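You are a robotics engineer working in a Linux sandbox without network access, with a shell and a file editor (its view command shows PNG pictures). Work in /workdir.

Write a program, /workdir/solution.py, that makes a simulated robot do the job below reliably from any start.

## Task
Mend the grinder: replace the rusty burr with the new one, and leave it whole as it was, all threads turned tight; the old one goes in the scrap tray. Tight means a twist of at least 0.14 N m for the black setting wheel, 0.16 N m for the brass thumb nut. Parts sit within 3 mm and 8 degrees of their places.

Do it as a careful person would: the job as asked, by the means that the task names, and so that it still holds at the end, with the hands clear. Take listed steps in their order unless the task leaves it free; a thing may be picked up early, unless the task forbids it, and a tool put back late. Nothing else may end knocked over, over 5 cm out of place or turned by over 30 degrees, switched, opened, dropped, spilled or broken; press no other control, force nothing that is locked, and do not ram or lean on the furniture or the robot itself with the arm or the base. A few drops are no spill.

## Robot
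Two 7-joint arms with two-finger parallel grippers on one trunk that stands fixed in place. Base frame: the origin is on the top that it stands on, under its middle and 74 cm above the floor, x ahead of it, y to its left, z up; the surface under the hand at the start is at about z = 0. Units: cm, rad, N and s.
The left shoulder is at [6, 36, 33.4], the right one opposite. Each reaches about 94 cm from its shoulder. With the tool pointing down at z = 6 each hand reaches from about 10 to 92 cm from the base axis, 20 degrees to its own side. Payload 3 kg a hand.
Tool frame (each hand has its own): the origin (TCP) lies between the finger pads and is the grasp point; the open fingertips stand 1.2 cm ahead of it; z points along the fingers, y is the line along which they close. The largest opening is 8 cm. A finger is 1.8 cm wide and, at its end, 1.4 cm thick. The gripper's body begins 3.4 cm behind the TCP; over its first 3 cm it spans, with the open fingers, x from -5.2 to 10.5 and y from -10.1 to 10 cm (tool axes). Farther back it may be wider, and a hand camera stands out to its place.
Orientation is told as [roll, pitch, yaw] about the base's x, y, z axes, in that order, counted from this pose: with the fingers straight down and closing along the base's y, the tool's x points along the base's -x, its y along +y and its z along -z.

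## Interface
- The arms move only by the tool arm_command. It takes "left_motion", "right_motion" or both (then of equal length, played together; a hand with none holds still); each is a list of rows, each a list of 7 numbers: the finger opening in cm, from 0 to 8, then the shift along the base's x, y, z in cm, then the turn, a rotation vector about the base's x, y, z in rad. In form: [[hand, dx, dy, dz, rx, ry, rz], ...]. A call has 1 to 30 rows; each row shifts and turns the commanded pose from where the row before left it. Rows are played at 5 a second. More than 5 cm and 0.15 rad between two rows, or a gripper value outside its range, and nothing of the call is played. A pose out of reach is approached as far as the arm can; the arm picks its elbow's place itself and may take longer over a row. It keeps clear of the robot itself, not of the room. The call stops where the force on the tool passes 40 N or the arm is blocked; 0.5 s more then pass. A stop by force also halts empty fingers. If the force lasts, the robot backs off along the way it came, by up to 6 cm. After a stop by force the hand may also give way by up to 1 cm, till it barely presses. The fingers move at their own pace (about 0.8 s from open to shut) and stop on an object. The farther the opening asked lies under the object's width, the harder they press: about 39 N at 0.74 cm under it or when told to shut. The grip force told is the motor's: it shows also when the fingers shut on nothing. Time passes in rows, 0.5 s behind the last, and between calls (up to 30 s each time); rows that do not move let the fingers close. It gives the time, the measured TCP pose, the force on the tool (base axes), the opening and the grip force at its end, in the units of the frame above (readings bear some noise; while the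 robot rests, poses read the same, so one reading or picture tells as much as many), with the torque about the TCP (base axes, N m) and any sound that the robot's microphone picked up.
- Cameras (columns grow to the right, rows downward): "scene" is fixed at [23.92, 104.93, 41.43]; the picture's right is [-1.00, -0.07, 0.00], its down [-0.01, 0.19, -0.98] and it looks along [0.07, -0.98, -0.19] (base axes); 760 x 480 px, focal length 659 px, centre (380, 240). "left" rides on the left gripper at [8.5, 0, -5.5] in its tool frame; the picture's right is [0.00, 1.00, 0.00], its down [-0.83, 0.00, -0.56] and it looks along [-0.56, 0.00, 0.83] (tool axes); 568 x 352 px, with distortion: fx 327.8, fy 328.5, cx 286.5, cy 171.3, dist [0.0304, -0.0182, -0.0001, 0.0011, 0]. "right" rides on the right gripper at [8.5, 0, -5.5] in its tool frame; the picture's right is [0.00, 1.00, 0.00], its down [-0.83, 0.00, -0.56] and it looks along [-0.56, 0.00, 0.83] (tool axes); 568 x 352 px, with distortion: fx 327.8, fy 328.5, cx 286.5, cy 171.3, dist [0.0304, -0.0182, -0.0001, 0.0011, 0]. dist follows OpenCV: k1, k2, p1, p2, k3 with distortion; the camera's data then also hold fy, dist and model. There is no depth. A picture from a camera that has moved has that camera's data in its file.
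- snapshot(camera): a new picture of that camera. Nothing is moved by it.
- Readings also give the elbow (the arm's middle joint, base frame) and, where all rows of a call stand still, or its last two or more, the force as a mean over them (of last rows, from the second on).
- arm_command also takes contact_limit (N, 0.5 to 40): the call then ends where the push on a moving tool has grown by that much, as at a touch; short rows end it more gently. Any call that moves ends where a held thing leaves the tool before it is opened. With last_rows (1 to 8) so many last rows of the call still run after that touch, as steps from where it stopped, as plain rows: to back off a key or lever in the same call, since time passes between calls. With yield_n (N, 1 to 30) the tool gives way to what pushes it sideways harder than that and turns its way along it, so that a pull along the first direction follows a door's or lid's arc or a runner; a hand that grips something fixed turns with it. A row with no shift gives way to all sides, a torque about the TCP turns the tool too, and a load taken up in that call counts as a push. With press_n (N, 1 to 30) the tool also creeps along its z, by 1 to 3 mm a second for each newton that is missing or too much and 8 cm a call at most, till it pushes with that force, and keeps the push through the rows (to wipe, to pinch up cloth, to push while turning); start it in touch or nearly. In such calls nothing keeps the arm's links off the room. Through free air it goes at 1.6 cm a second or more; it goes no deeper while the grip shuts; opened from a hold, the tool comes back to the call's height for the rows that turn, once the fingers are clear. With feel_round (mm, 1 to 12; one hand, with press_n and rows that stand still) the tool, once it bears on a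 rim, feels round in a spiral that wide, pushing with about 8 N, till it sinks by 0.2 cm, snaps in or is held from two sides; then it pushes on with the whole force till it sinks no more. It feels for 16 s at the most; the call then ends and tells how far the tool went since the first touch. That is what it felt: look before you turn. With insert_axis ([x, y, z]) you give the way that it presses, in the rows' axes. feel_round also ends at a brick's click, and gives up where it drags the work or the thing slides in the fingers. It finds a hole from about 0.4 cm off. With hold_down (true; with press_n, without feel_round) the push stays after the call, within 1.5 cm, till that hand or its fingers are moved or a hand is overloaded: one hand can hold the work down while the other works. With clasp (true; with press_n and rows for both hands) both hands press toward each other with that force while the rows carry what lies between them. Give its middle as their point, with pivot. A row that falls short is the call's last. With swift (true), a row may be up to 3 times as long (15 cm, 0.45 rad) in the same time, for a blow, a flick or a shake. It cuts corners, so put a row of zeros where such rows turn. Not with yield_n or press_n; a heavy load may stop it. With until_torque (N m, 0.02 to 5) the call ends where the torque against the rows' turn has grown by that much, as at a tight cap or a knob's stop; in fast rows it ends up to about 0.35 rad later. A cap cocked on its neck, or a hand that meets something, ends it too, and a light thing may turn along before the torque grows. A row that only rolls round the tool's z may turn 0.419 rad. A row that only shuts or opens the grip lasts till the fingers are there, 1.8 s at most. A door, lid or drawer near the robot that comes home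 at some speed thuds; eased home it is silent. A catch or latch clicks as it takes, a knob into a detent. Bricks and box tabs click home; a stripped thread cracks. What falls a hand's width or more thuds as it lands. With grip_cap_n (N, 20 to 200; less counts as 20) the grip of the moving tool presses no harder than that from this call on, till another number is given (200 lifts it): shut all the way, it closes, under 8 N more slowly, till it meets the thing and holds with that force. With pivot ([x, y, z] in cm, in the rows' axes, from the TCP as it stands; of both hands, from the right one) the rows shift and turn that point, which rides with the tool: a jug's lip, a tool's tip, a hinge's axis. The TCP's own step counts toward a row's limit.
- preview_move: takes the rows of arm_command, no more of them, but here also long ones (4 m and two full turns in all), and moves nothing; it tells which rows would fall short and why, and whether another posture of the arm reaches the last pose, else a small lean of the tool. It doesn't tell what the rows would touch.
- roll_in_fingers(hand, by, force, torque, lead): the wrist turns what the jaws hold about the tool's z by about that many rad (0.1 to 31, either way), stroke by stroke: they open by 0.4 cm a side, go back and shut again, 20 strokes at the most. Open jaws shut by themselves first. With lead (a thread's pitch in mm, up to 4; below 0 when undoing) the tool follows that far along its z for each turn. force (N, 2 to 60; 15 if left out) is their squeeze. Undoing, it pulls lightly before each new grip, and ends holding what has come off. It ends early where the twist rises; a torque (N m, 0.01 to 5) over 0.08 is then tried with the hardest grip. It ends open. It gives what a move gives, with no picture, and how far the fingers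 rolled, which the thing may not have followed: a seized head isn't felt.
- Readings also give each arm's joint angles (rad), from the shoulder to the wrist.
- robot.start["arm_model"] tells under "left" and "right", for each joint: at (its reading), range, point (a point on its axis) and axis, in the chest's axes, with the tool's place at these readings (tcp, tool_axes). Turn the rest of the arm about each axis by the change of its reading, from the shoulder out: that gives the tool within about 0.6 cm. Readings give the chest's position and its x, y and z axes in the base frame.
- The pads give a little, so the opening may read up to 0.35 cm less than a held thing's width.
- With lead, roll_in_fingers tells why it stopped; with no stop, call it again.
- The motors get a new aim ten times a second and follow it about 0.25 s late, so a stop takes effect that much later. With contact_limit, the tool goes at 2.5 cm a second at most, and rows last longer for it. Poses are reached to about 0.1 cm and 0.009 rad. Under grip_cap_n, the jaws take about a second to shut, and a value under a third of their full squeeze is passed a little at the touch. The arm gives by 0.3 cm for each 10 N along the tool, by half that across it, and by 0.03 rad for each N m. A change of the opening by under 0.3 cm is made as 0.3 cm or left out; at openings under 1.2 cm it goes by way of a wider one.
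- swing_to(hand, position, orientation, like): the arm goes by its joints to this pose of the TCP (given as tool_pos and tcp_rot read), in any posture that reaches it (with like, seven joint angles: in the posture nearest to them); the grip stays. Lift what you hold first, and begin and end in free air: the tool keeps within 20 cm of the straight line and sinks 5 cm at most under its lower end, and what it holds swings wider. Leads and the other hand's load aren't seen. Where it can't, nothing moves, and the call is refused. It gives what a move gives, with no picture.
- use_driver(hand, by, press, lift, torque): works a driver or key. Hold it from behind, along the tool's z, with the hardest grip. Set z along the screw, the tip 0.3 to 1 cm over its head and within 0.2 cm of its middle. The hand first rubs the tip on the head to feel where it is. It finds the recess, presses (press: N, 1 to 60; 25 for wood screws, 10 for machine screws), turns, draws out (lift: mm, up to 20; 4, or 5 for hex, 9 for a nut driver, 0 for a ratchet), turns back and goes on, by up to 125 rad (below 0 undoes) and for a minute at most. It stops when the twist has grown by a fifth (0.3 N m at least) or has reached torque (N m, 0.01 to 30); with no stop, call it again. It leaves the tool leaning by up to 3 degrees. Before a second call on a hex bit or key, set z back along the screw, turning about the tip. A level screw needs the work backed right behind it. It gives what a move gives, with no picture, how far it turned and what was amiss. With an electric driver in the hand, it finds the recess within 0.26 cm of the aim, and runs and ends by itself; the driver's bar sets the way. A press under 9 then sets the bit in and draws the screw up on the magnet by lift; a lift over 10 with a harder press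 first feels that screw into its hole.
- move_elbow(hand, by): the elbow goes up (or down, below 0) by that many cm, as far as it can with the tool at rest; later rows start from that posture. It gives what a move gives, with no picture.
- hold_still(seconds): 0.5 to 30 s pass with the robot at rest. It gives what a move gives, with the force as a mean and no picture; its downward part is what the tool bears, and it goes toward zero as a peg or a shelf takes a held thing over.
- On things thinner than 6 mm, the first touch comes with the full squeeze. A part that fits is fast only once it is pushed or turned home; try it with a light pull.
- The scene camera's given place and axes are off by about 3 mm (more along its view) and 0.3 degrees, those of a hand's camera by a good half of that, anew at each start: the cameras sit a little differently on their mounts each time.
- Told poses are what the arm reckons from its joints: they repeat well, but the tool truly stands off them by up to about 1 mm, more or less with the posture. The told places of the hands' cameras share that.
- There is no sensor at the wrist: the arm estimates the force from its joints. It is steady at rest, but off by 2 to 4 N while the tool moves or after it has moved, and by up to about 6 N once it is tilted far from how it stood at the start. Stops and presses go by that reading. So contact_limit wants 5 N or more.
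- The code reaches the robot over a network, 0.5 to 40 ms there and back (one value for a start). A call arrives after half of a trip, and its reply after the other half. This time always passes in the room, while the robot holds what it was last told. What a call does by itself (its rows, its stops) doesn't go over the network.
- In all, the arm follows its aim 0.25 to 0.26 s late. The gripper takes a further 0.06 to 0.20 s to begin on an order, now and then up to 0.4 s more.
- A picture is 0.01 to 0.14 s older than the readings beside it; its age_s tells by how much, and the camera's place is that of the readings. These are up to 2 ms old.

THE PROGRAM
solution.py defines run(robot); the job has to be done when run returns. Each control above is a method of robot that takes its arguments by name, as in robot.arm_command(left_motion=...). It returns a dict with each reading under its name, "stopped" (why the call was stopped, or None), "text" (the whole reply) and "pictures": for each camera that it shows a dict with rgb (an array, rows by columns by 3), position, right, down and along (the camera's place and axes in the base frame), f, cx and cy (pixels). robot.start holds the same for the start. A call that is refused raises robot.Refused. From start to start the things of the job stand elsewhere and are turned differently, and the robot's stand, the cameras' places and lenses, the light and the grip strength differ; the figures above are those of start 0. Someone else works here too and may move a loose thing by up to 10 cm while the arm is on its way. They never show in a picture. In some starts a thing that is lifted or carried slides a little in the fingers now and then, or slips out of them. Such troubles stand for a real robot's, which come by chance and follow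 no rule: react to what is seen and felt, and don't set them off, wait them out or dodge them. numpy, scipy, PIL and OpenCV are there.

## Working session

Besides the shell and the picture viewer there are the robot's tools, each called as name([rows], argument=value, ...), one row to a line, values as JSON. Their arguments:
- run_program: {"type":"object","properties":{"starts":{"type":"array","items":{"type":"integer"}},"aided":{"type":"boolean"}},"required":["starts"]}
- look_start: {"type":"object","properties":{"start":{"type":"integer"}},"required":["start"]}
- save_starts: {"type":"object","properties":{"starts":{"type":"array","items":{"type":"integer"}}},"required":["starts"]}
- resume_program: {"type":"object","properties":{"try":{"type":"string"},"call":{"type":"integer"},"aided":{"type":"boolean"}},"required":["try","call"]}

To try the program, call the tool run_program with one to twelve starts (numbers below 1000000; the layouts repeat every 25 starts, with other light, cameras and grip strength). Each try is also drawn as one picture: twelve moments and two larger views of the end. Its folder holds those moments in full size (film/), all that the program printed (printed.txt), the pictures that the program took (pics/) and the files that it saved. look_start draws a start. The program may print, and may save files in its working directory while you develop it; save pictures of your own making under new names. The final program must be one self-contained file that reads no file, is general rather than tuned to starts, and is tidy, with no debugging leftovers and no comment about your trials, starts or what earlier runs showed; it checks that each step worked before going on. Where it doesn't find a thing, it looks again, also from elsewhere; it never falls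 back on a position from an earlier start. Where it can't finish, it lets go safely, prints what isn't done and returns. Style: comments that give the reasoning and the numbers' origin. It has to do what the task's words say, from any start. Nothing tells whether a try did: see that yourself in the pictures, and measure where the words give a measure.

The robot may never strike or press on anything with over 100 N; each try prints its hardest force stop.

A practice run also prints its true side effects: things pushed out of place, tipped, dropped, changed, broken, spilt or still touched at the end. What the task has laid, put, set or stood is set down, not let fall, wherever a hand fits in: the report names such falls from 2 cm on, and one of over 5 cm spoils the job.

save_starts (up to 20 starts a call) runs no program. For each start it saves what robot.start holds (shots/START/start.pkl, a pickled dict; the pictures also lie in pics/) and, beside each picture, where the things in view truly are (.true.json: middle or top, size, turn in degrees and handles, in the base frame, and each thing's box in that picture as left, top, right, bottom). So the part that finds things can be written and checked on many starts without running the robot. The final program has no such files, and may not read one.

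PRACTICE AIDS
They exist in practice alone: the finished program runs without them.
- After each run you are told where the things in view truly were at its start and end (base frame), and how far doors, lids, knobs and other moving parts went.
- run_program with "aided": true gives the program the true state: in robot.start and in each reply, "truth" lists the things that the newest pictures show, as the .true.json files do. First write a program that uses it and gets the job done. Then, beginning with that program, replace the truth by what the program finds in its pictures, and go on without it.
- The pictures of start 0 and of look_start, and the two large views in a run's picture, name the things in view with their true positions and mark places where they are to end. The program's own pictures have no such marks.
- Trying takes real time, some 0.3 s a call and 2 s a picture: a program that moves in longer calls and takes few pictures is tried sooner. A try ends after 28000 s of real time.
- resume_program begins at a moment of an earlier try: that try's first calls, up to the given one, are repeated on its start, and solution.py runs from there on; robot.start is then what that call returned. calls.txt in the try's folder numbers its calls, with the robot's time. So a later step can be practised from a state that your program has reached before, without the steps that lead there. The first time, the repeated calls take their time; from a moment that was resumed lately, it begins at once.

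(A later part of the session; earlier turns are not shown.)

```bash
cd /workdir; cat dev/src/d_arm.py; cat dev/src/a_head.py
```

```text
# ------------------------------------------------------------------------------------------------
# Arms
# ------------------------------------------------------------------------------------------------

TOOL_DOWN = np.diag([-1.0, 1.0, -1.0])  # the tool's axes at roll = pitch = yaw = 0
ROW_TURN = 0.14  # a row may turn 0.15 rad ...
ROW_ROLL = 0.418  # ... or 0.419 rad if it only rolls about the tool's z
CALL_ROWS = 30
HIGH = 46.0  # the hands start at up to this height, so the room is free there
LEANS = (-0.7, 1.15)  # the hand leans no farther, to keep the wrist off the table


@dataclass
class Pose:
    """A pose of the tool.  Its fingers always close along a level line.

    yaw is the heading of the side that faces away from the camera; it counts on past a half
    turn, as the wrist does.  lean tips the gripper's body toward that side and so lifts the camera.
    """
    tcp: np.ndarray
    yaw: float
    lean: float = 0.0

    @property
    def turn(self):
        return turn_about(UP, self.yaw) @ turn_about([0, 1, 0], self.lean) @ TOOL_DOWN

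    def near(self, other):
        return np.linalg.norm(self.tcp - other.tcp) + abs(self.yaw - other.yaw) + abs(self.lean - other.lean) < 0.01

    def shifted(self, shift):
        return Pose(self.tcp + shift, self.yaw, self.lean)

    def at_height(self, z):
        return self.shifted((z - self.tcp[2]) * UP)


class Arm:
    """One arm: its readings, what it can reach, and its moves."""

    def __init__(self, robot, side):
        self.robot, self.side = robot, side
        self.outward = 1.0 if side == 'left' else -1.0
        self.reply = robot.start
        self.load = None  # the part in the fingers
        self.span = 0.0  # the width at which they last shut
        self.mishaps = []  # the poses at which the present step has failed
        self.mount = np.zeros(6)  # shift and turn by which the camera sits off its told place
        self.cast = None  # the camera's colour cast
        self.opening = min(self.reading('width'), 8.0)
        model = robot.start['arm_model'][side]
        shoulder, elbow, wrist = np.array(model['point'])[[0, 3, 4]]
        tool_z = self.turn[:, 2]
        self.shoulder = shoulder + robot.start['chest position']
        self.upper_arm = np.linalg.norm(elbow - shoulder)
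        self.forearm = np.linalg.norm(wrist - elbow)
        self.hand_length = (model['tcp'] - wrist) @ tool_z
        self.wrist_offset = np.linalg.norm(np.cross(model['tcp'] - wrist, tool_z))
        self.roll_middle = np.mean(model['range'][6])
        self.roll_span = np.ptp(model['range'][6]) / 2
        self.resume()

    def reading(self, name):
        return self.reply[f'{self.side}_{name}']

    @property
    def tcp(self):
        return np.array(self.reading('tool_pos'))

    @property
    def turn(self):
        return Rotation.from_euler('xyz', self.reading('tcp_rot')).as_matrix() @ TOOL_DOWN

    def resume(self):
        """Count on from the measured pose, as the robot does after a stop."""
        self.aim = self.tcp, self.turn
        x, y, z = self.turn.T
        yaw = np.arctan2(-y[0], y[1])
        self.pose = self.make_pose(self.tcp, yaw, np.arctan2(x[2], -z[2]))

    def bearing(self, point):
        return np.arctan2(point[1] - self.shoulder[1], point[0] - self.shoulder[0])

    def middle_yaw(self, point):
        """The yaw that has joint 7 in the middle of its range."""
        return self.bearing(point) + self.outward * self.roll_middle

    def make_pose(self, tcp, yaw, lean=0.0):
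        """The pose with its yaw counted the way round that the wrist can get there."""
        middle = self.middle_yaw(tcp)
        return Pose(np.array(tcp, float), middle + wrap(yaw - middle), lean)

    def posture(self, pose):
        """Roughly: elbow, wrist and flange with the elbow up, and the least slack of the joints (rad).

        The wrist's centre lies beside the tool's axis, toward the forearm, and the forearm's
        slope follows from the wrist's centre; a few rounds settle both.  Joint 6 bends 0.58 rad
        past straight, so the wrist keeps its side till the forearm is about that much steeper.
        """
        x, _, z = pose.turn.T
        flange = pose.tcp - self.hand_length * z
        along = heading(self.bearing(flange))
        for _ in range(4):
            beside = unit(along - (along @ z) * z)
            wrist = flange - self.wrist_offset * beside
            span = np.linalg.norm(wrist - self.shoulder)
            corner = (span ** 2 + self.forearm ** 2 - self.upper_arm ** 2) / (2 * span * self.forearm)
            slope = np.arcsin((wrist[2] - self.shoulder[2]) / span) - np.arccos(np.clip(corner, -1, 1))
            out = heading(self.bearing(wrist))
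            along = np.cos(slope + 0.3) * out + np.sin(slope + 0.3) * UP
        elbow = wrist - self.forearm * (np.cos(slope) * out + np.sin(slope) * UP)
        # Joint 7 follows the yaw, and makes up for joint 5 where the wrist bends to the side.
        # Short of range for either, the arm would swing its elbow out and down, onto the table.
        roll = self.outward * (pose.yaw - self.middle_yaw(flange))
        aside = wrap(-self.outward * np.arctan2(np.cross(beside, -x) @ z, -beside @ x) - self.roll_middle - roll)
        slack = min(self.roll_span - max(abs(roll), abs(roll + aside)), 2.3 - abs(aside),
                    np.arccos(np.clip(along @ z, -1, 1)) - 0.1,  # joint 6's stop
                    (span - 21) / 10,  # the elbow's stop, at about 20 cm from the shoulder
                    (self.upper_arm + self.forearm - 0.7 - span) / 6)  # stretched out
        return np.array([elbow, wrist, flange]), slack

    def line(self, goal, step):
        """Poses on the straight way from the last asked pose to the goal."""
        start = self.pose
        swing = np.hypot(goal.yaw - start.yaw, goal.lean - start.lean)
        count = int(max(np.linalg.norm(goal.tcp - start.tcp) / step, swing / ROW_TURN)) + 1
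        return [Pose(start.tcp + k * (goal.tcp - start.tcp), start.yaw + k * (goal.yaw - start.yaw),
                     start.lean + k * (goal.lean - start.lean))
                for k in np.arange(1, count + 1) / count]

    def polar(self, pose):
        """A pose as reach and bearing from the shoulder, height, yaw and lean."""
        return np.array([apart(pose.tcp, self.shoulder), self.bearing(pose.tcp), pose.tcp[2], pose.yaw, pose.lean])

    def from_polar(self, reach, bearing, z, yaw, lean=0.0):
        return Pose(self.shoulder * [1, 1, 0] + reach * heading(bearing) + z * UP, yaw, lean)

    def arc(self, start, goal, step=4.0):
        """Poses on a curve round the shoulder; unlike a line it never cuts in toward the arm."""
        a, b = self.polar(start), self.polar(goal)
        length = np.linalg.norm((b - a)[:3] * [1, max(a[0], b[0]), 1])
        count = int(max(length / step, np.linalg.norm((b - a)[3:]) / ROW_TURN)) + 1
        return [self.from_polar(*values) for values in np.linspace(a, b, count + 1)[1:]]

    def rows(self, poses):
        """Rows through the poses, rounded as the robot rounds them, and the aim they end at."""
        (tcp, turn), rows = self.aim, []
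        for pose in poses:
            shift = np.round(pose.tcp - tcp, 2)
            swing = np.round(Rotation.from_matrix(pose.turn @ turn.T).as_rotvec(), 3)
            tcp, turn = tcp + shift, turn_about(swing, 1) @ turn
            rows.append([self.opening, *shift, *swing])
        return rows, (tcp, turn)

    def can_play(self, poses):
        """Ask the robot whether it could follow the poses; it knows its own body best."""
        poses = poses[::-(len(poses) // CALL_ROWS + 1)][::-1]
        reply = self.robot.preview_move(**{f'{self.side}_motion': np.array(self.rows(poses)[0]).tolist()})
        return f'{self.side} hand would fall short' not in reply

    def command(self, rows, **options):
        """Play rows; True if they ran to their end.  Raises Lost if the load has gone."""
        self.reply = self.robot.arm_command(**{f'{self.side}_motion': np.array(rows, float).tolist()}, **options)
        stopped = self.reply['stopped']
        if stopped or 'press_n' in options:
            self.resume()
        if self.load and self.reading('width') < self.span / 2:
            lost, self.load = self.load, None
            lost.follow(self)
            raise Lost(f'the {lost.name} slipped out of the fingers', lost)
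        return not stopped

    def play(self, poses, **options):
        for first in range(0, len(poses), CALL_ROWS):
            batch = poses[first:first + CALL_ROWS]
            rows, self.aim = self.rows(batch)
            self.pose = batch[-1]
            if not self.command(rows, **options):
                return False
        return True

    def move(self, goal, step=3.0, **options):
        return self.play(self.line(goal, step), **options)

    def shift(self, by, step=3.0, **options):
        return self.move(self.pose.shifted(by), step, **options)

    def settle(self, goal):
        """Go to a pose close by, and trim off the millimetre by which the arm may miss it."""
        self.move(goal, 1.0)
        for _ in range(2):
            miss = goal.tcp - self.tcp
            if np.linalg.norm(miss[:2]) < 0.025 and abs(miss[2]) < 0.06:
                break
            self.shift(miss)

    def stretch_out(self, bearing, z):
        """Reach out level, with the shoulder facing the hand and the upper arm leaning toward it."""
        tcp = self.from_polar(60, bearing, z, bearing).tcp
        self.reply = self.robot.swing_to(hand=self.side, position=tcp.tolist(), orientation=[0, 0, float(bearing)],
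                                         like=[float(-self.outward * bearing), 0.1, 0, 1.6, 0, 1.3, 0])
        self.resume()

    def raise_elbow(self):
        """The arm lets its elbow drift outward, or swings it there at a tight spot; posture() has it up."""
        if np.linalg.norm(self.posture(self.pose)[0][0] - self.reading('elbow')) > 9:
            self.reply = self.robot.move_elbow(hand=self.side, by=30)

    def look(self):
        return View(self.robot.snapshot(camera=self.side)['pictures'][self.side], self)

    def open(self, opening):
        self.load, self.opening = None, opening
        self.command([[opening] + [0] * 6])

    def release(self):
        self.open(min(self.reading('width') + 1.0, 8.0))

    def grip(self, part, squeeze=40.0):
        """Shut the fingers on a part with at most that force."""
        self.opening = 0.0
        self.command([[0] * 7], grip_cap_n=squeeze)
        self.span = self.reading('width')
        # The pads give by 0.35 cm at most; a fallen part may be caught anywhere, but is nowhere under 1.2 cm.
        if self.span < 0.8 or (abs(self.span - part.width) > 0.35 and not part.tumbled):
            raise Lost(f'the fingers did not shut on the {part.name}', part)

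    def roll(self, yaw, rise=0.0):
        """Roll the upright tool about its own axis to a yaw, in the longest rows allowed."""
        count = int(abs(yaw - self.pose.yaw) / ROW_ROLL) + 1
        turns = np.diff(np.round(np.linspace(0, yaw - self.pose.yaw, count + 1), 3))
        rises = np.diff(np.round(np.linspace(0, rise, count + 1), 2))
        self.aim = self.aim[0] + rises.sum() * UP, turn_about(UP, turns.sum()) @ self.aim[1]
        self.pose = Pose(self.pose.tcp + rises.sum() * UP, self.pose.yaw + turns.sum())
        return self.command([[self.opening, 0, 0, dz, 0, 0, a] for dz, a in zip(rises, turns)])

    def feel_down(self, reach, force):
        """Press the load down and feel round in a spiral (reach in mm) till it finds its hole."""
        self.command([[0] * 7] * 2, press_n=force, feel_round=reach, insert_axis=[0, 0, -1])


def hand_boxes(opening):
    """The gripper as boxes in the tool's axes: rows of (lower corner, upper corner)."""
    gap = opening / 2
    boxes = [[(-2.1, -10.2, -5.0), (2.1, 10.2, -3.4)],  # the palm's narrow front
             [(-3.2, -10.4, -10.5), (3.2, 10.4, -4.8)],  # its body
             [(-5.2, -3.0, -10.0), (-3.0, 3.0, -4.3)],  # the box on its back
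             [(7.0, -2.5, -9.0), (10.6, 2.5, -3.6)],  # the camera
             [(3.0, -2.5, -11.5), (9.5, 2.5, -6.5)]]  # the camera's bracket
    for side in (-1, 1):
        for thick, z0, z1 in ((1.4, -1.0, 1.2), (2.7, -3.4, -1.0)):  # a finger's end and its root
            y0, y1 = sorted([side * gap, side * (gap + thick)])
            boxes.append([(-0.95, y0, z0), (0.95, y1, z1)])
    return np.array(boxes)


def hand_corners(opening):
    return np.array([corner for box in hand_boxes(opening) for corner in itertools.product(*box.T)])


def hand_depth(ups):
    """How far the gripper reaches under the TCP, with a millimetre to spare, given the way up in its axes."""
    return 0.1 - (hand_corners(0.0) @ ups.T).min(0)


def landing_leans(part):
    """Leans at which to set a held part down, and how far from upright each leaves it.

    The first raises it most, the second just enough to tip it the same way, and the third is the
    easiest for the arm.  The camera on one side and the box on the other limit the lean near the
    table; a fallen part is let go of from up to 1.2 cm if that is what it takes.
    """
    leans = np.append(np.linspace(*LEANS, 60), np.clip(part.upright_lean(), *LEANS))
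    ups = np.column_stack([np.sin(leans), 0 * leans, -np.cos(leans)])
    falls = np.maximum(hand_depth(ups) - part.depth(ups), 0)
    tilts = np.arccos(np.clip(ups @ part.in_hand[1][:, 2], -1, 1))
    heights = part.depth(ups) + ups @ (part.in_hand[0] + part.in_hand[1] @ part.shape.cloud.mean(0))  # of its middle
    costs = (np.maximum(tilts - 0.3, 0) + 0.2 * tilts + 0.08 * falls + 0.02 * heights + 0.01 * np.abs(leans),
             np.abs(leans - 0.2) + 10 * part.resting_tilt(tilts + 0.05), np.abs(leans - 0.2))
    best = [np.argmin(np.where(falls < 1.2, cost, np.inf)) for cost in costs]
    return leans[best], tilts[best]


def trunk_balls(working, idle):
    """The robot's post, the arms' bases and the idle upper arm as balls: rows of (x, y, z, radius)."""
    balls = [(0, 0, 3, 5.2), (1.5, 0, 9, 5), (-6, 0, 10, 5)]
    balls += [(-0.23 * (z - 10), 0, z, 3.2) for z in range(14, 80, 4)]
    for arm, height in ((working, 30), (idle, 70)):
        x, y, _ = arm.shoulder
        balls += [(x, y, z, 6) for z in range(15, height, 5)] + [(x - 9, y, 2, 9)]
        # The foot, with the margin that the robot keeps from it: 11 cm round up to 15 cm high.
        balls += [(*point, 3.5) for z in (2, 7, 11.5) for point in circle(7.5, z, count=14) + [x, y, 0]]
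        side = heading(arm.bearing(arm.tcp) + np.pi / 2)
        balls += [(*(arm.shoulder + k * side), 6.2) for k in (-7.5, -4, 0, 4, 7.5)]
    return np.array(balls, float)


class Room:
    """How much room one arm has at a pose, among balls that stand for all else."""

    PLENTY = 4.0
    THICKNESS = np.array([[5.5], [6.0], [6.0], [5.0], [4.5], [4.0], [6.0]])  # the radii of the links

    def __init__(self, arm, balls, opening, load=None):
        self.corners = hand_corners(opening)
        self.bodies = [(np.zeros(3), np.eye(3), hand_boxes(opening))]  # place and axes on the tool, and boxes in those axes
        if load:
            self.bodies.append((*load.in_hand, np.array([[corners.min(0), corners.max(0)] for corners in load.shape.corners])))
        self.arm, self.balls = arm, balls

    def clearance(self, pose):
        """The least gap to anything, in cm; below zero if the pose is out of reach."""
        (elbow, wrist, flange), slack = self.arm.posture(pose)
        turn = pose.turn
        if slack < 0.1 or pose.tcp[2] + (self.corners @ turn[2]).min() < -0.05:
            return 10 * min(slack - 0.1, 0.0) - 0.1
        centres, radii = self.balls[:, :3], self.balls[:, 3]
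        gaps = [self.PLENTY]
        near = np.linalg.norm(centres - pose.tcp, axis=1) - radii < 21
        for place, axes, boxes in self.bodies if near.any() else ():
            local = (((centres[near] - pose.tcp) @ turn - place) @ axes)[:, None]
            outside = np.maximum(np.maximum(boxes[:, 0] - local, local - boxes[:, 1]), 0)
            gaps.append((np.sqrt((outside ** 2).sum(2).min(1)) - radii[near]).min())
        # The forearm reaches round the wrist on the trunk's side, 13 cm out; when the elbow drifts,
        # that bulge swings back by up to 0.4 rad.
        z = turn[:, 2]
        bulge = wrist + 8.5 * self.arm.outward * unit(np.cross(z, flange - wrist))
        swung = flange + turn_about(z, 0.4 * self.arm.outward) @ (bulge - flange)
        # The elbow's housing reaches 11 cm to each side, and it drifts outward and down by some 6 cm.
        aside = self.arm.outward * heading(self.arm.bearing(wrist) + TURN / 4)
        ends = np.array([(pose.tcp - 15 * z, flange - 4 * z), (flange, wrist), (wrist, elbow),
                         (wrist, bulge), (bulge, swung), (bulge, (wrist + elbow) / 2),
                         (elbow - 5 * aside, elbow + 10 * aside - 3 * UP)])
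        runs, offsets = ends[:, 1] - ends[:, 0], centres - ends[:, :1]
        along = (offsets @ runs[..., None])[..., 0]
        shares = np.clip(along / (runs ** 2).sum(1)[:, None], 0, 1)
        squares = (offsets ** 2).sum(2) - 2 * shares * along + shares ** 2 * (runs ** 2).sum(1)[:, None]
        return min(*gaps, (np.sqrt(np.abs(squares)) - radii - self.THICKNESS).min())

    def merit(self, pose):
        """Rates a pose to work at, coming from above: room counts first, then slack in the joints."""
        gap = self.clearance(pose)
        for rise in (4, 8):
            if gap > 0.2:
                gap = min(gap, self.clearance(pose.shifted(rise * UP)))
        if gap <= 0.2:
            return -np.inf
        return 2 * np.sqrt(gap) + 3 * min(self.arm.posture(pose)[1], 0.6)


class Route:
    """The clear ways of a hand from where it is to a goal, each as a list of corners."""

    def __init__(self, arm, room, goal):
        self.arm, self.room, self.start, self.goal = arm, room, arm.pose, goal
        self.tightest = min(room.clearance(self.start) - 0.05, 0.2)

    def clear(self, a, b):
        """A way keeps 0.9 cm from things, and 0.2 cm over its ends; it may leave a start that is tighter."""
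        for pose in self.arm.arc(a, b, 2.0)[::-1]:
            over = min(apart(pose.tcp, self.start.tcp) + 5 * abs(pose.yaw - self.start.yaw),
                       apart(pose.tcp, self.goal.tcp) + 5 * abs(pose.yaw - self.goal.yaw)) < 1.0
            leaving = np.linalg.norm(pose.tcp - self.start.tcp) < 5.0 and self.tightest < 0.2
            if self.room.clearance(pose) < (self.tightest if leaving else 0.2 if over else 0.9):
                return False
        return True

    def plain(self):
        """Ways up, across and down, short ones first.

        Across is either straight round the shoulder, with the hand turning early, evenly or late,
        or by a detour that swings nearer to the shoulder or farther from it.
        """
        arm, start, goal, ways = self.arm, self.start, self.goal, []
        low, high = sorted([start.tcp[2], goal.tcp[2]])
        bearing, sweep = arm.bearing(start.tcp), arm.bearing(goal.tcp) - arm.bearing(start.tcp)
        detours = [[], [Pose(goal.tcp, start.yaw + sweep, start.lean)], [Pose(start.tcp, goal.yaw - sweep, goal.lean)]]
        end = bearing + sweep  # only a folded arm with an upright hand gets past the robot's post
        detours.append([arm.from_polar(22, angle, 0, yaw, lean) for angle, yaw, lean in
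                        ((bearing, start.yaw, start.lean), (bearing, bearing, 0), (end, end, 0), (end, goal.yaw, goal.lean))])
        for reach, roll in itertools.product((32, 40, 48), np.linspace(start.yaw, goal.yaw - sweep, 3)):
            detours.append([arm.from_polar(reach, bearing + k * sweep, 0, roll + k * sweep) for k in (0.2, 0.8)])
            detours.append([arm.from_polar(reach, (bearing + sweep / 2) / 2, 0, roll + sweep / 2)])
        for z in (*np.arange(high, max(high, HIGH) + 0.1, 3.0), *np.arange(high - 3, max(low, 20), -3.0)):
            for detour in detours:
                corners = [pose.at_height(z) for pose in (start, *detour, goal)]
                length = sum(apart(a.tcp, b.tcp) for a, b in zip(corners, corners[1:]))
                ways.append((length + 2 * abs(z - high) + 5 * len(detour), [start, *corners, goal]))
        for _, corners in sorted(ways, key=lambda way: way[0]):
            if all(self.clear(a, b) for a, b in list(zip(corners, corners[1:]))[::-1]):
                yield corners

    def winding(self):
        """Ways through a net of free poses, strewn round both ends and between them, for tight places."""
        ends = np.array([self.arm.polar(self.start), self.arm.polar(self.goal)])
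        scale = np.array([1, 45, 1, 10, 15])  # about how far the hand moves for each
        dice = np.random.default_rng(0)
        shares = dice.uniform(-0.5, 1.5, (900, 1)).clip(0, 1)
        strewn = ends[0] + shares * (ends[1] - ends[0]) + dice.normal(0, 1, (900, 5)) * dice.uniform(1, 14, (900, 1)) / scale
        strewn[:, 2] += dice.uniform(0, 1, 900) ** 3 * (HIGH - strewn[:, 2])
        free = (node for node in strewn if node[2] > 6 and self.room.clearance(self.arm.from_polar(*node)) > 1.5)
        nodes = np.array([*ends, *itertools.islice(free, 250)])
        poses = [self.arm.from_polar(*node) for node in nodes]
        costs = 3 + np.linalg.norm((nodes[:, None] - nodes) * scale, axis=2) ** 1.2
        checked = set()
        for _ in range(300):  # take the shortest way, and strike out its first hop that is not clear
            before = dijkstra(costs, indices=1, return_predecessors=True)[1]
            if before[0] < 0:
                return
            way = [0]
            while way[-1] != 1:
                way.append(before[way[-1]])
            for a, b in zip(way, way[1:]):
                if (a, b) not in checked and not self.clear(poses[a], poses[b]):
                    break
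                checked.add((a, b))
            else:
                yield [poses[index] for index in way]
                a, b = way[len(way) // 2 - 1], way[len(way) // 2]
            costs[a, b] = costs[b, a] = np.inf

"""Mend the spice grinder: change its rusty burr for the new one.

From the top down the shaft carries a thumb nut, the crank, the setting wheel, the hopper and
the burr.  They are taken off in that order and stood on the table, the rusty burr goes into
the scrap tray, and the stack is built up again on the new burr and screwed tight.

Lengths are in cm, angles in rad, forces in N and twists in N m, all in the base frame.
"""
import itertools
from dataclasses import dataclass, replace

import cv2
import numpy as np
from scipy import ndimage
from scipy.linalg import block_diag
from scipy.sparse.csgraph import dijkstra
from scipy.spatial import ConvexHull
from scipy.spatial.transform import Rotation

UP = np.array([0.0, 0.0, 1.0])
TURN = 2 * np.pi


class Stuck(Exception):
    """The job cannot go on."""


class Lost(Exception):
    """A step has failed and is to be tried afresh, after a search for the thing, if one is named."""

    def __init__(self, message, thing=None):
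        super().__init__(message)
        self.thing = thing


class NoWay(Lost):
    """An arm cannot get to where it was meant to go."""


def turn_about(axis, angle):
    return Rotation.from_rotvec(np.asarray(axis, float) * angle).as_matrix()


def heading(angle):
    return np.array([np.cos(angle), np.sin(angle), 0.0])


def wrap(angle, period=TURN):
    return (angle + period / 2) % period - period / 2


def unit(vector):
    return vector / max(np.linalg.norm(vector), 1e-9)


def apart(a, b):
    """Distance between two points as seen from above."""
    return float(np.hypot(a[0] - b[0], a[1] - b[1]))
```

```bash
cd /workdir; for s in 136 138 139 140 141 142 143 144 145 146 147; do echo "== $s"; cat runs/045_start$s/printed.txt | grep -v "^Trying" | cut -c1-100; done; ls runs/045_start141; wc -l runs/045_start141/calls.txt; tail -5 runs/045_start141/calls.txt | cut -c1-300
```

```text
== 136
The setting wheel is tight, at 0.35 N m.
The thumb nut is tight, at 0.36 N m.
The grinder is mended.
== 138
The setting wheel is tight, at 0.30 N m.
The thumb nut is tight, at 0.28 N m.
The grinder is mended.
== 139
The setting wheel is tight, at 0.44 N m.
The thumb nut is tight, at 0.30 N m.
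The grinder is mended.
== 140
The setting wheel is tight, at 0.33 N m.
The thumb nut is tight, at 0.28 N m.
The grinder is mended.
== 141
The setting wheel is tight, at 0.41 N m.
The thumb nut is tight, at 0.47 N m.
The thumb nut is tight, at 0.49 N m.
The thumb nut is tight, at 0.31 N m.
The thumb nut is tight, at 0.50 N m.
The thumb nut is tight, at 0.54 N m.
Stopped: the crank stays 7 degrees out of line.  Not done: check the work.
== 142
The setting wheel is tight, at 0.31 N m.
The thumb nut is tight, at 0.25 N m.
The thumb nut is tight, at 0.27 N m.
The thumb nut is tight, at 0.30 N m.
The thumb nut is tight, at 0.33 N m.
The thumb nut is tight, at 0.41 N m.
Stopped: the crank stays 7 degrees out of line.  Not done: check the work.
== 143
The setting wheel is tight, at 0.25 N m.
The thumb nut is tight, at 0.30 N m.
The grinder is mended.
== 144
The setting wheel is tight, at 0.29 N m.
The thumb nut is tight, at 0.32 N m.
The grinder is mended.
== 145
The setting wheel is tight, at 0.28 N m.
The thumb nut is tight, at 0.29 N m.
The thumb nut is tight, at 0.33 N m.
The thumb nut is tight, at 0.34 N m.
The thumb nut is tight, at 0.31 N m.
The thumb nut is tight, at 0.32 N m.
Stopped: the crank stays 7 degrees out of line.  Not done: check the work.
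== 146
The setting wheel is tight, at 0.27 N m.
The thumb nut is tight, at 0.36 N m.
The grinder is mended.
== 147
The setting wheel is tight, at 0.36 N m.
The thumb nut is tight, at 0.26 N m.
The thumb nut is tight, at 0.30 N m.
The thumb nut is tight, at 0.33 N m.
The thumb nut is tight, at 0.28 N m.
The thumb nut is tight, at 0.57 N m.
Stopped: the crank stays 4 degrees out of line.  Not done: check the work.
calls.txt
film
film.png
pics
printed.txt
solution.py
802 runs/045_start141/calls.txt
798 992.1 s snapshot
799 993.8 s arm_command
800 994.5 s arm_command
801 995.4 s arm_command
802 996.1 s arm_command
```

```bash
cd /workdir; for d in runs/0[2-4]*_start*; do n=$(grep -c "thumb nut is tight" $d/printed.txt 2>/dev/null); if [ "${n:-0}" -gt 1 ]; then s=${d##*start}; echo "$d layout $((s%25)) n=$n $(tail -1 $d/printed.txt | cut -c1-70)"; fi; done; echo; for r in 030 032 036 045; do for d in runs/${r}_start*; do s=${d##*start}; echo -n "$((s%25)):$(grep -c 'thumb nut is tight' $d/printed.txt) "; done; echo; done; ls /tmp/clean_* /tmp/src_* -d; cat dev/res.py; cat dev/aid.py | head -120
```

```text
runs/045_start141 layout 16 n=5 Stopped: the crank stays 7 degrees out of line.  Not done: check the w
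runs/045_start142 layout 17 n=5 Stopped: the crank stays 7 degrees out of line.  Not done: check the w
runs/045_start145 layout 20 n=5 Stopped: the crank stays 7 degrees out of line.  Not done: check the w
runs/045_start147 layout 22 n=5 Stopped: the crank stays 4 degrees out of line.  Not done: check the w

0:1 1:1 2:1 3:1 4:1 5:1 6:1 7:1 8:0 9:1 10:0 11:1 
12:1 13:1 14:1 15:1 16:1 17:1 18:1 19:1 20:1 21:1 22:0 23:1 
24:1 0:1 1:1 2:1 3:1 4:1 5:1 6:1 7:0 8:0 9:1 10:1 
11:1 12:0 13:1 14:1 15:1 16:5 17:5 18:1 19:1 20:5 21:1 22:5 
/tmp/clean_030.py
/tmp/clean_032.py
/tmp/clean_036.py
/tmp/clean_045.py
/tmp/src_027
/tmp/src_029
/tmp/src_030
/tmp/src_032
/tmp/src_036
/tmp/src_039
/tmp/src_045
/tmp/src_1400
/tmp/src_before_vision


# ======================= practice only: skew the crank on purpose, or go on from start 122's slip =======================
class Res(Job):
    def skew(self):
        arm = self.mechanic; a = self.inspect(arm); self.crank.turn = turn_about(UP, -0.13) @ self.crank.turn
        self.straighten_crank(arm, a + 0.13); print('skewed', TRUTH['crank']['yaw'], TRUTH['grinder body']['yaw'])
    def inspect(self, arm):
        a = Job.inspect(self, arm); print('askew %.1f' % np.degrees(a), TRUTH['crank']['yaw'] - TRUTH['grinder body']['yaw'], TRUTH['grinder body']['centre']); return a
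    def find_crank_side(self, views):
        if self.crank.mounted: return Job.find_crank_side(self, views)
        y = np.radians(-44); self.grinder.stand(self.grinder.place, y + wrap(self.grinder.yaw - y, TURN / 4)); self.restack()
    def restore(self):
        for p in (self.nut, self.crank, self.wheel): p.mounted = False
        self.nut.stand([35.25, -18.9, 0]); self.crank.stand(np.array([33.6, -30, 0]) - 3.585 * heading(np.radians(-15)), np.radians(-15)); self.wheel.stand([36, -17, 0])
        self.survey(); self.missing.append(self.wheel)
    def steps(self):
        steps = list(Job.steps(self))
        if self.robot.start['time_s'] > 10:
            yield 'restore', self.restore; yield from steps[3:]
        else:
            yield steps[0]; yield 'skew', self.skew; yield steps[-1]
JOB = Res


# ======================= practice only: a log of the calls =======================
import pickle, time, traceback
NAMES = {'grinder': 'grinder body', 'scrap tray': 'scrap tray', 'board': 'spares board', 'thumb nut': 'brass thumb nut', 'crank': 'crank',
         'setting wheel': 'black setting wheel', 'hopper': 'brass hopper', 'rusty burr': 'rusty burr', 'new burr': 'new burr'}
TRUTH = {}
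LOG = []
DIAG = []
shout = print
def print(*a): DIAG.append(f'[{SPY.n}] ' + ' '.join(map(str, a)))
class Spy:
    def __init__(s, robot):
        s.r = robot; s.start = robot.start; s.Refused = robot.Refused; s.n = 0; s.job = None; s.tag = ''; s.t = 0
        s.note(robot.start)
    def note(s, r):
        for t in r.get('truth', []):
            TRUTH[t['name']] = dict(t, n=s.n)
    def __getattr__(s, name):
        f = getattr(s.r, name)
        def call(**kw):
            r = f(**kw); s.n += 1; s.note(r); s.t = r.get('time_s', s.t)
            e = dict(n=s.n, call=name, tag=s.tag, why=[f.name for f in traceback.extract_stack()[-7:-1]], kw=kw, reply={k: v for k, v in r.items() if k not in ('pictures', 'text')})
            if 'pictures' in r:
                e['cam'] = {c: {k: v for k, v in p.items() if k != 'rgb'} for c, p in r['pictures'].items()}
            j = s.job
            if j:
                e['arms'] = {a.side: dict(aim=a.aim, tcp=a.tcp, turn=a.turn, width=a.reading('width'), load=a.load and a.load.name, in_hand=a.load and a.load.in_hand, mount=a.mount.copy(), yaw=a.pose.yaw, lean=a.pose.lean) for a in j.arms}
                e['belief'] = {t.name: (t.place, t.turn, getattr(t, 'mounted', None)) for t in (j.grinder, j.tray, j.board, *j.parts)}
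            LOG.append(e)
            if name == 'preview_move':
                for k in r:
                    if 'fall short' in k: DIAG.append(f'   preview {s.n} {s.tag} {r[k][r[k].find('('):][:70]}')
            if name == 'arm_command':
                for k in r:
                    if 'out of reach' in k or 'sound' in k or 'heard' in k or 'leant' in k: DIAG.append(f'   call {s.n} {s.tag} {k} {str(r[k])[:120]}')
                if r['stopped'] and 'as much as was asked' not in r['stopped']: DIAG.append(f"   stop {s.n} {s.tag} {r['stopped'][:90]}")
            return r
        return call


_fit = fit
def fit(thing, views, slack, *a, **k):
    p = thing.place; q = _fit(thing, views, slack, *a, **k)
    who = traceback.extract_stack()[-2].name
    if who not in ('find', 'recognise', 'fit_best'):
        FITS.append((SPY.n, who, thing.name, q, p, thing.place, thing.turn))
        if q < 0.45: DIAG.append(f'   low {SPY.n} {who} {thing.name} {q:.2f}')
    return q
_recognise = recognise
def recognise(part, views, spot, others, propped):
    e = _recognise(part, views, spot, others, propped); q = e + .3 * colour_share(part, views); t = TRUTH.get(NAMES[part.name], {})
    DIAG.append(f'   recognise {SPY.n} {part.name} q {q:.2f} views {len(views)} at {np.round(part.world(part.shape.extremes.mean(0)), 1)} tilt {np.degrees(part.tilt):.0f} yaw {np.degrees(part.yaw):.0f}; true {t.get("centre")} {t.get("tilt")} {t.get("yaw")} edges {e:.2f}')
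    return e
FITS = []
JOB = Job
def run(robot):
    global SPY
    SPY = spy = Spy(robot); job = JOB(spy); spy.job = job
    t0 = time.process_time()
    try:
        for name, step in job.steps():
            spy.tag = name
            step()
            print(name, 'ok t=%.0f call %d' % (spy.t, spy.n), job.working.side[0])
        end = 'DONE cpu %.0f' % (time.process_time() - t0)
    except (Lost, Stuck, robot.Refused) as trouble:
        end = f'STOPPED {spy.tag}: {trouble}'
        job.let_go()
    except Exception:
        end = 'CRASH ' + traceback.format_exc()[-300:]; print(traceback.format_exc())
    print(end); shout(end)
    pickle.dump(LOG, open('log.pkl', 'wb')); pickle.dump(FITS, open('fits.pkl', 'wb'))
    open('diag.txt', 'w').write('\n'.join(DIAG) + '\n')
```

```bash
cd /workdir; cat dev/src/b_shapes.py
```

```text
# ------------------------------------------------------------------------------------------------
# The things: their measured shapes and how each is handled
# ------------------------------------------------------------------------------------------------

def circle(radius, z, x=0.0, count=32):
    angles = np.arange(count) * TURN / count
    return np.column_stack([x + radius * np.cos(angles), radius * np.sin(angles), np.full(count, float(z))])


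def oblong(x0, x1, half, z, cut=0.0):
    """The corners of a level rectangle, cut off by so much."""
    side = [(x0, half - cut), (x0 + cut, half), (x1 - cut, half), (x1, half - cut)]
    return np.array([(x, y, z) for x, y in side] + [(x, -y, z) for x, y in side[::-1]], float)


def square(half, z, cut=0.0):
    return oblong(-half, half, half, z, cut)


def lathe(*profile, x=0.0):
    """A round piece, from (radius, height) pairs."""
    return [circle(radius, z, x) for radius, z in profile]


def slab(half, z0, z1, bevel=0.0):
    """A square piece with bevelled edges."""
    return [square(half - bevel, z0), square(half, z0 + bevel, bevel),
            square(half, z1 - bevel, bevel), square(half - bevel, z1)]


def along_loop(loop, spacing, measure=None):
    """Evenly spaced points on a closed line, and the way the line runs at each.

    The spacing is taken along measure, another drawing of the same line, if that is given.
    """
    measure = loop if measure is None else measure
    lengths = np.linalg.norm(np.roll(measure, -1, 0) - measure, axis=1)
    ends = np.cumsum(lengths)
    count = int(np.clip(ends[-1] / spacing, 8, 300))
    marks = (np.arange(count) + 0.5) * ends[-1] / count
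    side = np.searchsorted(ends, marks)
    runs = (np.roll(loop, -1, 0) - loop)[side]
    return loop[side] + runs * (1 - (ends[side] - marks) / lengths[side])[:, None], runs


class Shape:
    """A thing's form in its own axes, with the origin under its middle and z along its axis.

    pieces: convex pieces, each a list of level loops; their outlines show as edges in a picture.
    rims:   further loops that show as edges.
    marks:  (colour, weight, points): what colour a picture has, or lacks, where the points fall.
    """

    def __init__(self, pieces, rims=(), marks=()):
        self.pieces, self.rims, self.marks = list(pieces), list(rims), list(marks)
        self.colour = marks[0][0] if marks else None
        self.corners = [np.vstack(piece) for piece in pieces]
        self.faces = [np.unique(ConvexHull(corners).equations.round(3), axis=0) for corners in self.corners]
        layers = [layer for piece in pieces for low, high in zip(piece, piece[1:])
                  for layer in np.linspace(low, high, int(abs(high[0, 2] - low[0, 2]) / 1.5) + 2)]
        points = np.vstack([along_loop(layer, 0.7)[0] for layer in layers])
        self.cloud = points[np.unique(np.round(points / 0.5), axis=0, return_index=True)[1]]
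        self.extremes = np.vstack(self.corners)

    def carrying(self, other, height):
        """This shape with another one on its axis."""
        lift = height * UP
        return Shape(self.pieces + [[loop + lift for loop in piece] for piece in other.pieces],
                     self.rims + [rim + lift for rim in other.rims],
                     self.marks + [(colour, weight / 2, points + lift) for colour, weight, points in other.marks if colour == 'brass'])


def dots(radius, z, x=0.0):
    return circle(radius, z, x, 10)


def frame(half, z):
    return along_loop(square(half, z), half / 2)[0]


SHAFT_TOP = 16.6
BODY = Shape([slab(5.93, 0, 1.3, 0.15), slab(4.88, 1.3, 6.72), slab(5.47, 6.72, 7.04, 0.15),
              lathe((0.38, 7.1), (0.38, 14.3), (0.21, 16.5))], [circle(2.57, 7.84)],
             marks=[('grey', 1.0, frame(4.7, 7.1)), ('grey', -0.7, frame(6.8, 7.1)), ('wood', 0.3, dots(11.5, 0))])
TRAY = Shape([[square(5.25, 0, 0.73), square(5.45, 2.05, 0.73)]],
             marks=[('blue', 1.0, frame(4.5, 1.5)), ('blue', -0.7, frame(6.5, 1.5))])
BOARD = Shape([slab(4.97, 0, 0.85)], [square(4.52, 0.85)],
              marks=[('grey', 1.0, frame(4.2, 0.6)), ('grey', -0.7, frame(6.0, 0.6)), ('wood', 0.3, frame(6.0, 0.6))])
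NUT = Shape([lathe((1.15, 0), (1.23, 0.2), (1.23, 1.17), (1.14, 1.37), (0.91, 1.62), (0.25, 1.72))],
            [circle(1.15, 0), circle(0.35, 0)],
            marks=[('brass', 1.0, dots(0.7, 0.9)), ('brass', -0.6, dots(2.3, 0.9))])
WHEEL = Shape([lathe((1.53, 0), (1.53, 1.24))], [circle(1.53, 1.24), circle(0.42, 1.24), circle(0.42, 0)],
              marks=[('dark', 1.0, dots(1.0, 0.7)), ('dark', -0.6, dots(2.6, 0.7))])
BURR_PIECES = [lathe((1.67, 0), (1.68, 1.25), (1.36, 1.9), (0.95, 2.57))]
# Bright steel mirrors what it stands on, so a burr's outline is faint and its hole counts threefold.
BURR_RIMS = [circle(0.95, 2.57)] + 3 * [circle(0.45, 2.57), circle(0.45, 0)]
BURR = Shape(BURR_PIECES, BURR_RIMS, marks=[('grey', 1.0, dots(0.7, 2.6))])
RUSTY = Shape(BURR_PIECES, BURR_RIMS, marks=[('rust', 1.0, dots(1.0, 1.3)), ('rust', -0.6, dots(3.0, 1.3))])
HOPPER = Shape([lathe((2.38, 0), (2.34, 3.3)), lathe((2.34, 3.3), (2.82, 4.7), (2.86, 5.8))],
               [circle(2.86, 5.8), circle(2.66, 5.8), circle(1.0, 5.8), circle(0.43, 5.8),
                circle(2.38, 0), circle(1.9, 0), oblong(1.0, 2.6, 0.4, 5.8), oblong(-2.6, -1.0, 0.4, 5.8)],
               marks=[('brass', 1.0, np.vstack([dots(2.3, 5.3), dots(1.5, 2.5)])), ('brass', -0.6, dots(5.0, 3.0))])
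CRANK = Shape([lathe((1.08, 0), (1.08, 1.3)), [oblong(0.8, 7.9, 0.64, 0.37), oblong(0.8, 7.9, 0.64, 0.97)],
               lathe((0.6, 0.97), (1.12, 2.25), (1.16, 3.48), (0.85, 3.85), x=7.08)],
              [circle(1.08, 1.3), square(0.3, 1.3), circle(1.08, 0)],
              marks=[('grey', 1.0, np.vstack([dots(0.6, 1.0), np.linspace((1.5, 0, 0.9), (5.5, 0, 0.9), 10)])),
                     ('grey', -0.6, oblong(-2.5, 6, 2.3, 0.6, 2.0))])


@dataclass(eq=False)
class Thing:
    name: str
    shape: Shape
    place: np.ndarray = None
    turn: np.ndarray = None

    @property
    def yaw(self):
        return float(np.arctan2(self.turn[1, 0], self.turn[0, 0]))

    @property
    def tilt(self):
        return float(np.arccos(np.clip(self.turn[2, 2], -1, 1)))

    @property
    def round(self):
        return False

    def stand(self, place, yaw=0.0):
        self.place, self.turn = np.array(place, float), turn_about(UP, yaw)

    def world(self, points):
        return self.place + points @ self.turn.T


@dataclass(eq=False)
class Part(Thing):
    seat: float = 0.0  # the height of its foot on the grinder
    grip: float = 0.0  # the TCP's height over its foot: the fingertips stay just off what it stands on
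    width: float = 0.0  # between the shut fingers
    opening: float = 0.0  # of the fingers on their way round it
    lean: float = 0.0  # of the hand that takes it off the shaft or puts it on
    holds: tuple = ()  # its yaws as seen from the hand, if it is not round
    rests: tuple = ()  # the turns in which it can lie on the table, upright first
    handles: tuple = ()  # points in round pieces, by which it is gripped when it has fallen over
    pitch: float = 0.0  # of its thread
    entry: float = 0.0  # how far over its seat the thread begins
    tight: float = 0.0  # the twist that the task asks for
    squeeze: float = 40.0  # while it is screwed on
    mounted: bool = True
    rise: float = 0.0  # how far over its seat it now sits
    in_hand: tuple = None
    tumbled: bool = False  # whether it was gripped as it lay, rather than upright about its axis

    @property
    def fallen(self):
        return self.tilt > 0.25

    @property
    def round(self):
        """Whether it looks the same at any yaw."""
        return not self.holds and abs(self.turn[2, 2]) > 0.95

    def lay(self, point, spot, turn):
        """Rest the part in that turn on the level of a spot, with a point of it over the spot."""
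        self.place, self.turn = spot - np.append(turn[:2] @ point, (self.shape.extremes @ turn[2]).min()), turn

    def turn_over(self):
        self.place, self.turn = self.world(self.shape.extremes[:, 2].max() * UP), self.turn * [1, -1, -1]

    def resting_tilt(self, tilt):
        """Upright, on its side or upside down: how it ends at the worst if let go of at a tilt."""
        edge = np.arctan2(self.width / 2, self.shape.cloud[:, 2].mean())  # where its middle is over its rim
        return np.digitize(tilt + 0.17, [edge, np.pi - edge]) * TURN / 4

    def come_to_rest(self, spot):
        tilt = self.resting_tilt(self.tilt) * self.tumbled
        self.turn = turn_about(unit(np.cross(self.turn[:, 2], UP)), self.tilt - tilt) @ self.turn
        self.lay(np.zeros(3), spot, self.turn if tilt else turn_about(UP, self.yaw) @ self.rests[0])

    def hold(self, tool):
        """Note where the part sits in the axes of a tool that grips it as it stands."""
        self.in_hand = (self.place - tool.tcp) @ tool.turn, tool.turn.T @ self.turn
        self.tumbled = self.fallen or apart(tool.tcp, self.place) > 0.6

    def follow(self, tool):
        self.place, self.turn = tool.tcp + tool.turn @ self.in_hand[0], tool.turn @ self.in_hand[1]

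    def depth(self, ups):
        """How far the held part reaches under the TCP, given the way up in the tool's axes."""
        return -((self.in_hand[0] + self.shape.extremes @ self.in_hand[1].T) @ ups.T).min(0)

    def upright_lean(self):
        """The lean of the hand at which the held part stands upright."""
        x, _, z = self.in_hand[1][:, 2]
        return float(np.arctan2(x, -z))


def make_parts():
    tipped = lambda *degrees: tuple(turn_about([0, 1, 0], np.radians(angle)) for angle in degrees)
    on_axis = lambda *heights: tuple(z * UP for z in heights)
    behind = np.radians([0, 8, -8, 15, -15])
    burr = dict(seat=7.7, width=3.3, opening=5.0, lean=np.radians(44), rests=tipped(0, 90, 120, 180), handles=on_axis(0.8))
    return (Part('thumb nut', NUT, seat=15.6, grip=1.3, width=2.42, opening=4.4, rests=tipped(0, 90, 180),
                 handles=on_axis(0.75), pitch=0.08, entry=0.5, tight=0.16),
            Part('crank', CRANK, seat=14.3, grip=1.35, width=2.05, opening=4.0, holds=(*behind, *(np.pi + behind[::-1])),
                 rests=tipped(2, -161) + tuple(turn_about([1, 0, 0], angle) for angle in np.radians([76, -76, 90, -90])),
                 handles=(np.array([7.08, 0, 2.8]),)),
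            Part('setting wheel', WHEEL, seat=13.0, grip=1.35, width=3.08, opening=5.0, rests=tipped(0, 90),
                 handles=on_axis(0.62, 0.2, 1.04), pitch=0.125, entry=0.52, tight=0.14, squeeze=30.0),
            Part('hopper', HOPPER, seat=7.1, grip=6.5, width=5.7, opening=7.7, holds=tuple(np.arange(36) * TURN / 36),
                 rests=tipped(0, 83, 180), handles=on_axis(5.2, 1.2)),
            Part('rusty burr', RUSTY, grip=1.75, **burr),
            Part('new burr', BURR, grip=1.9, mounted=False, **burr))
```

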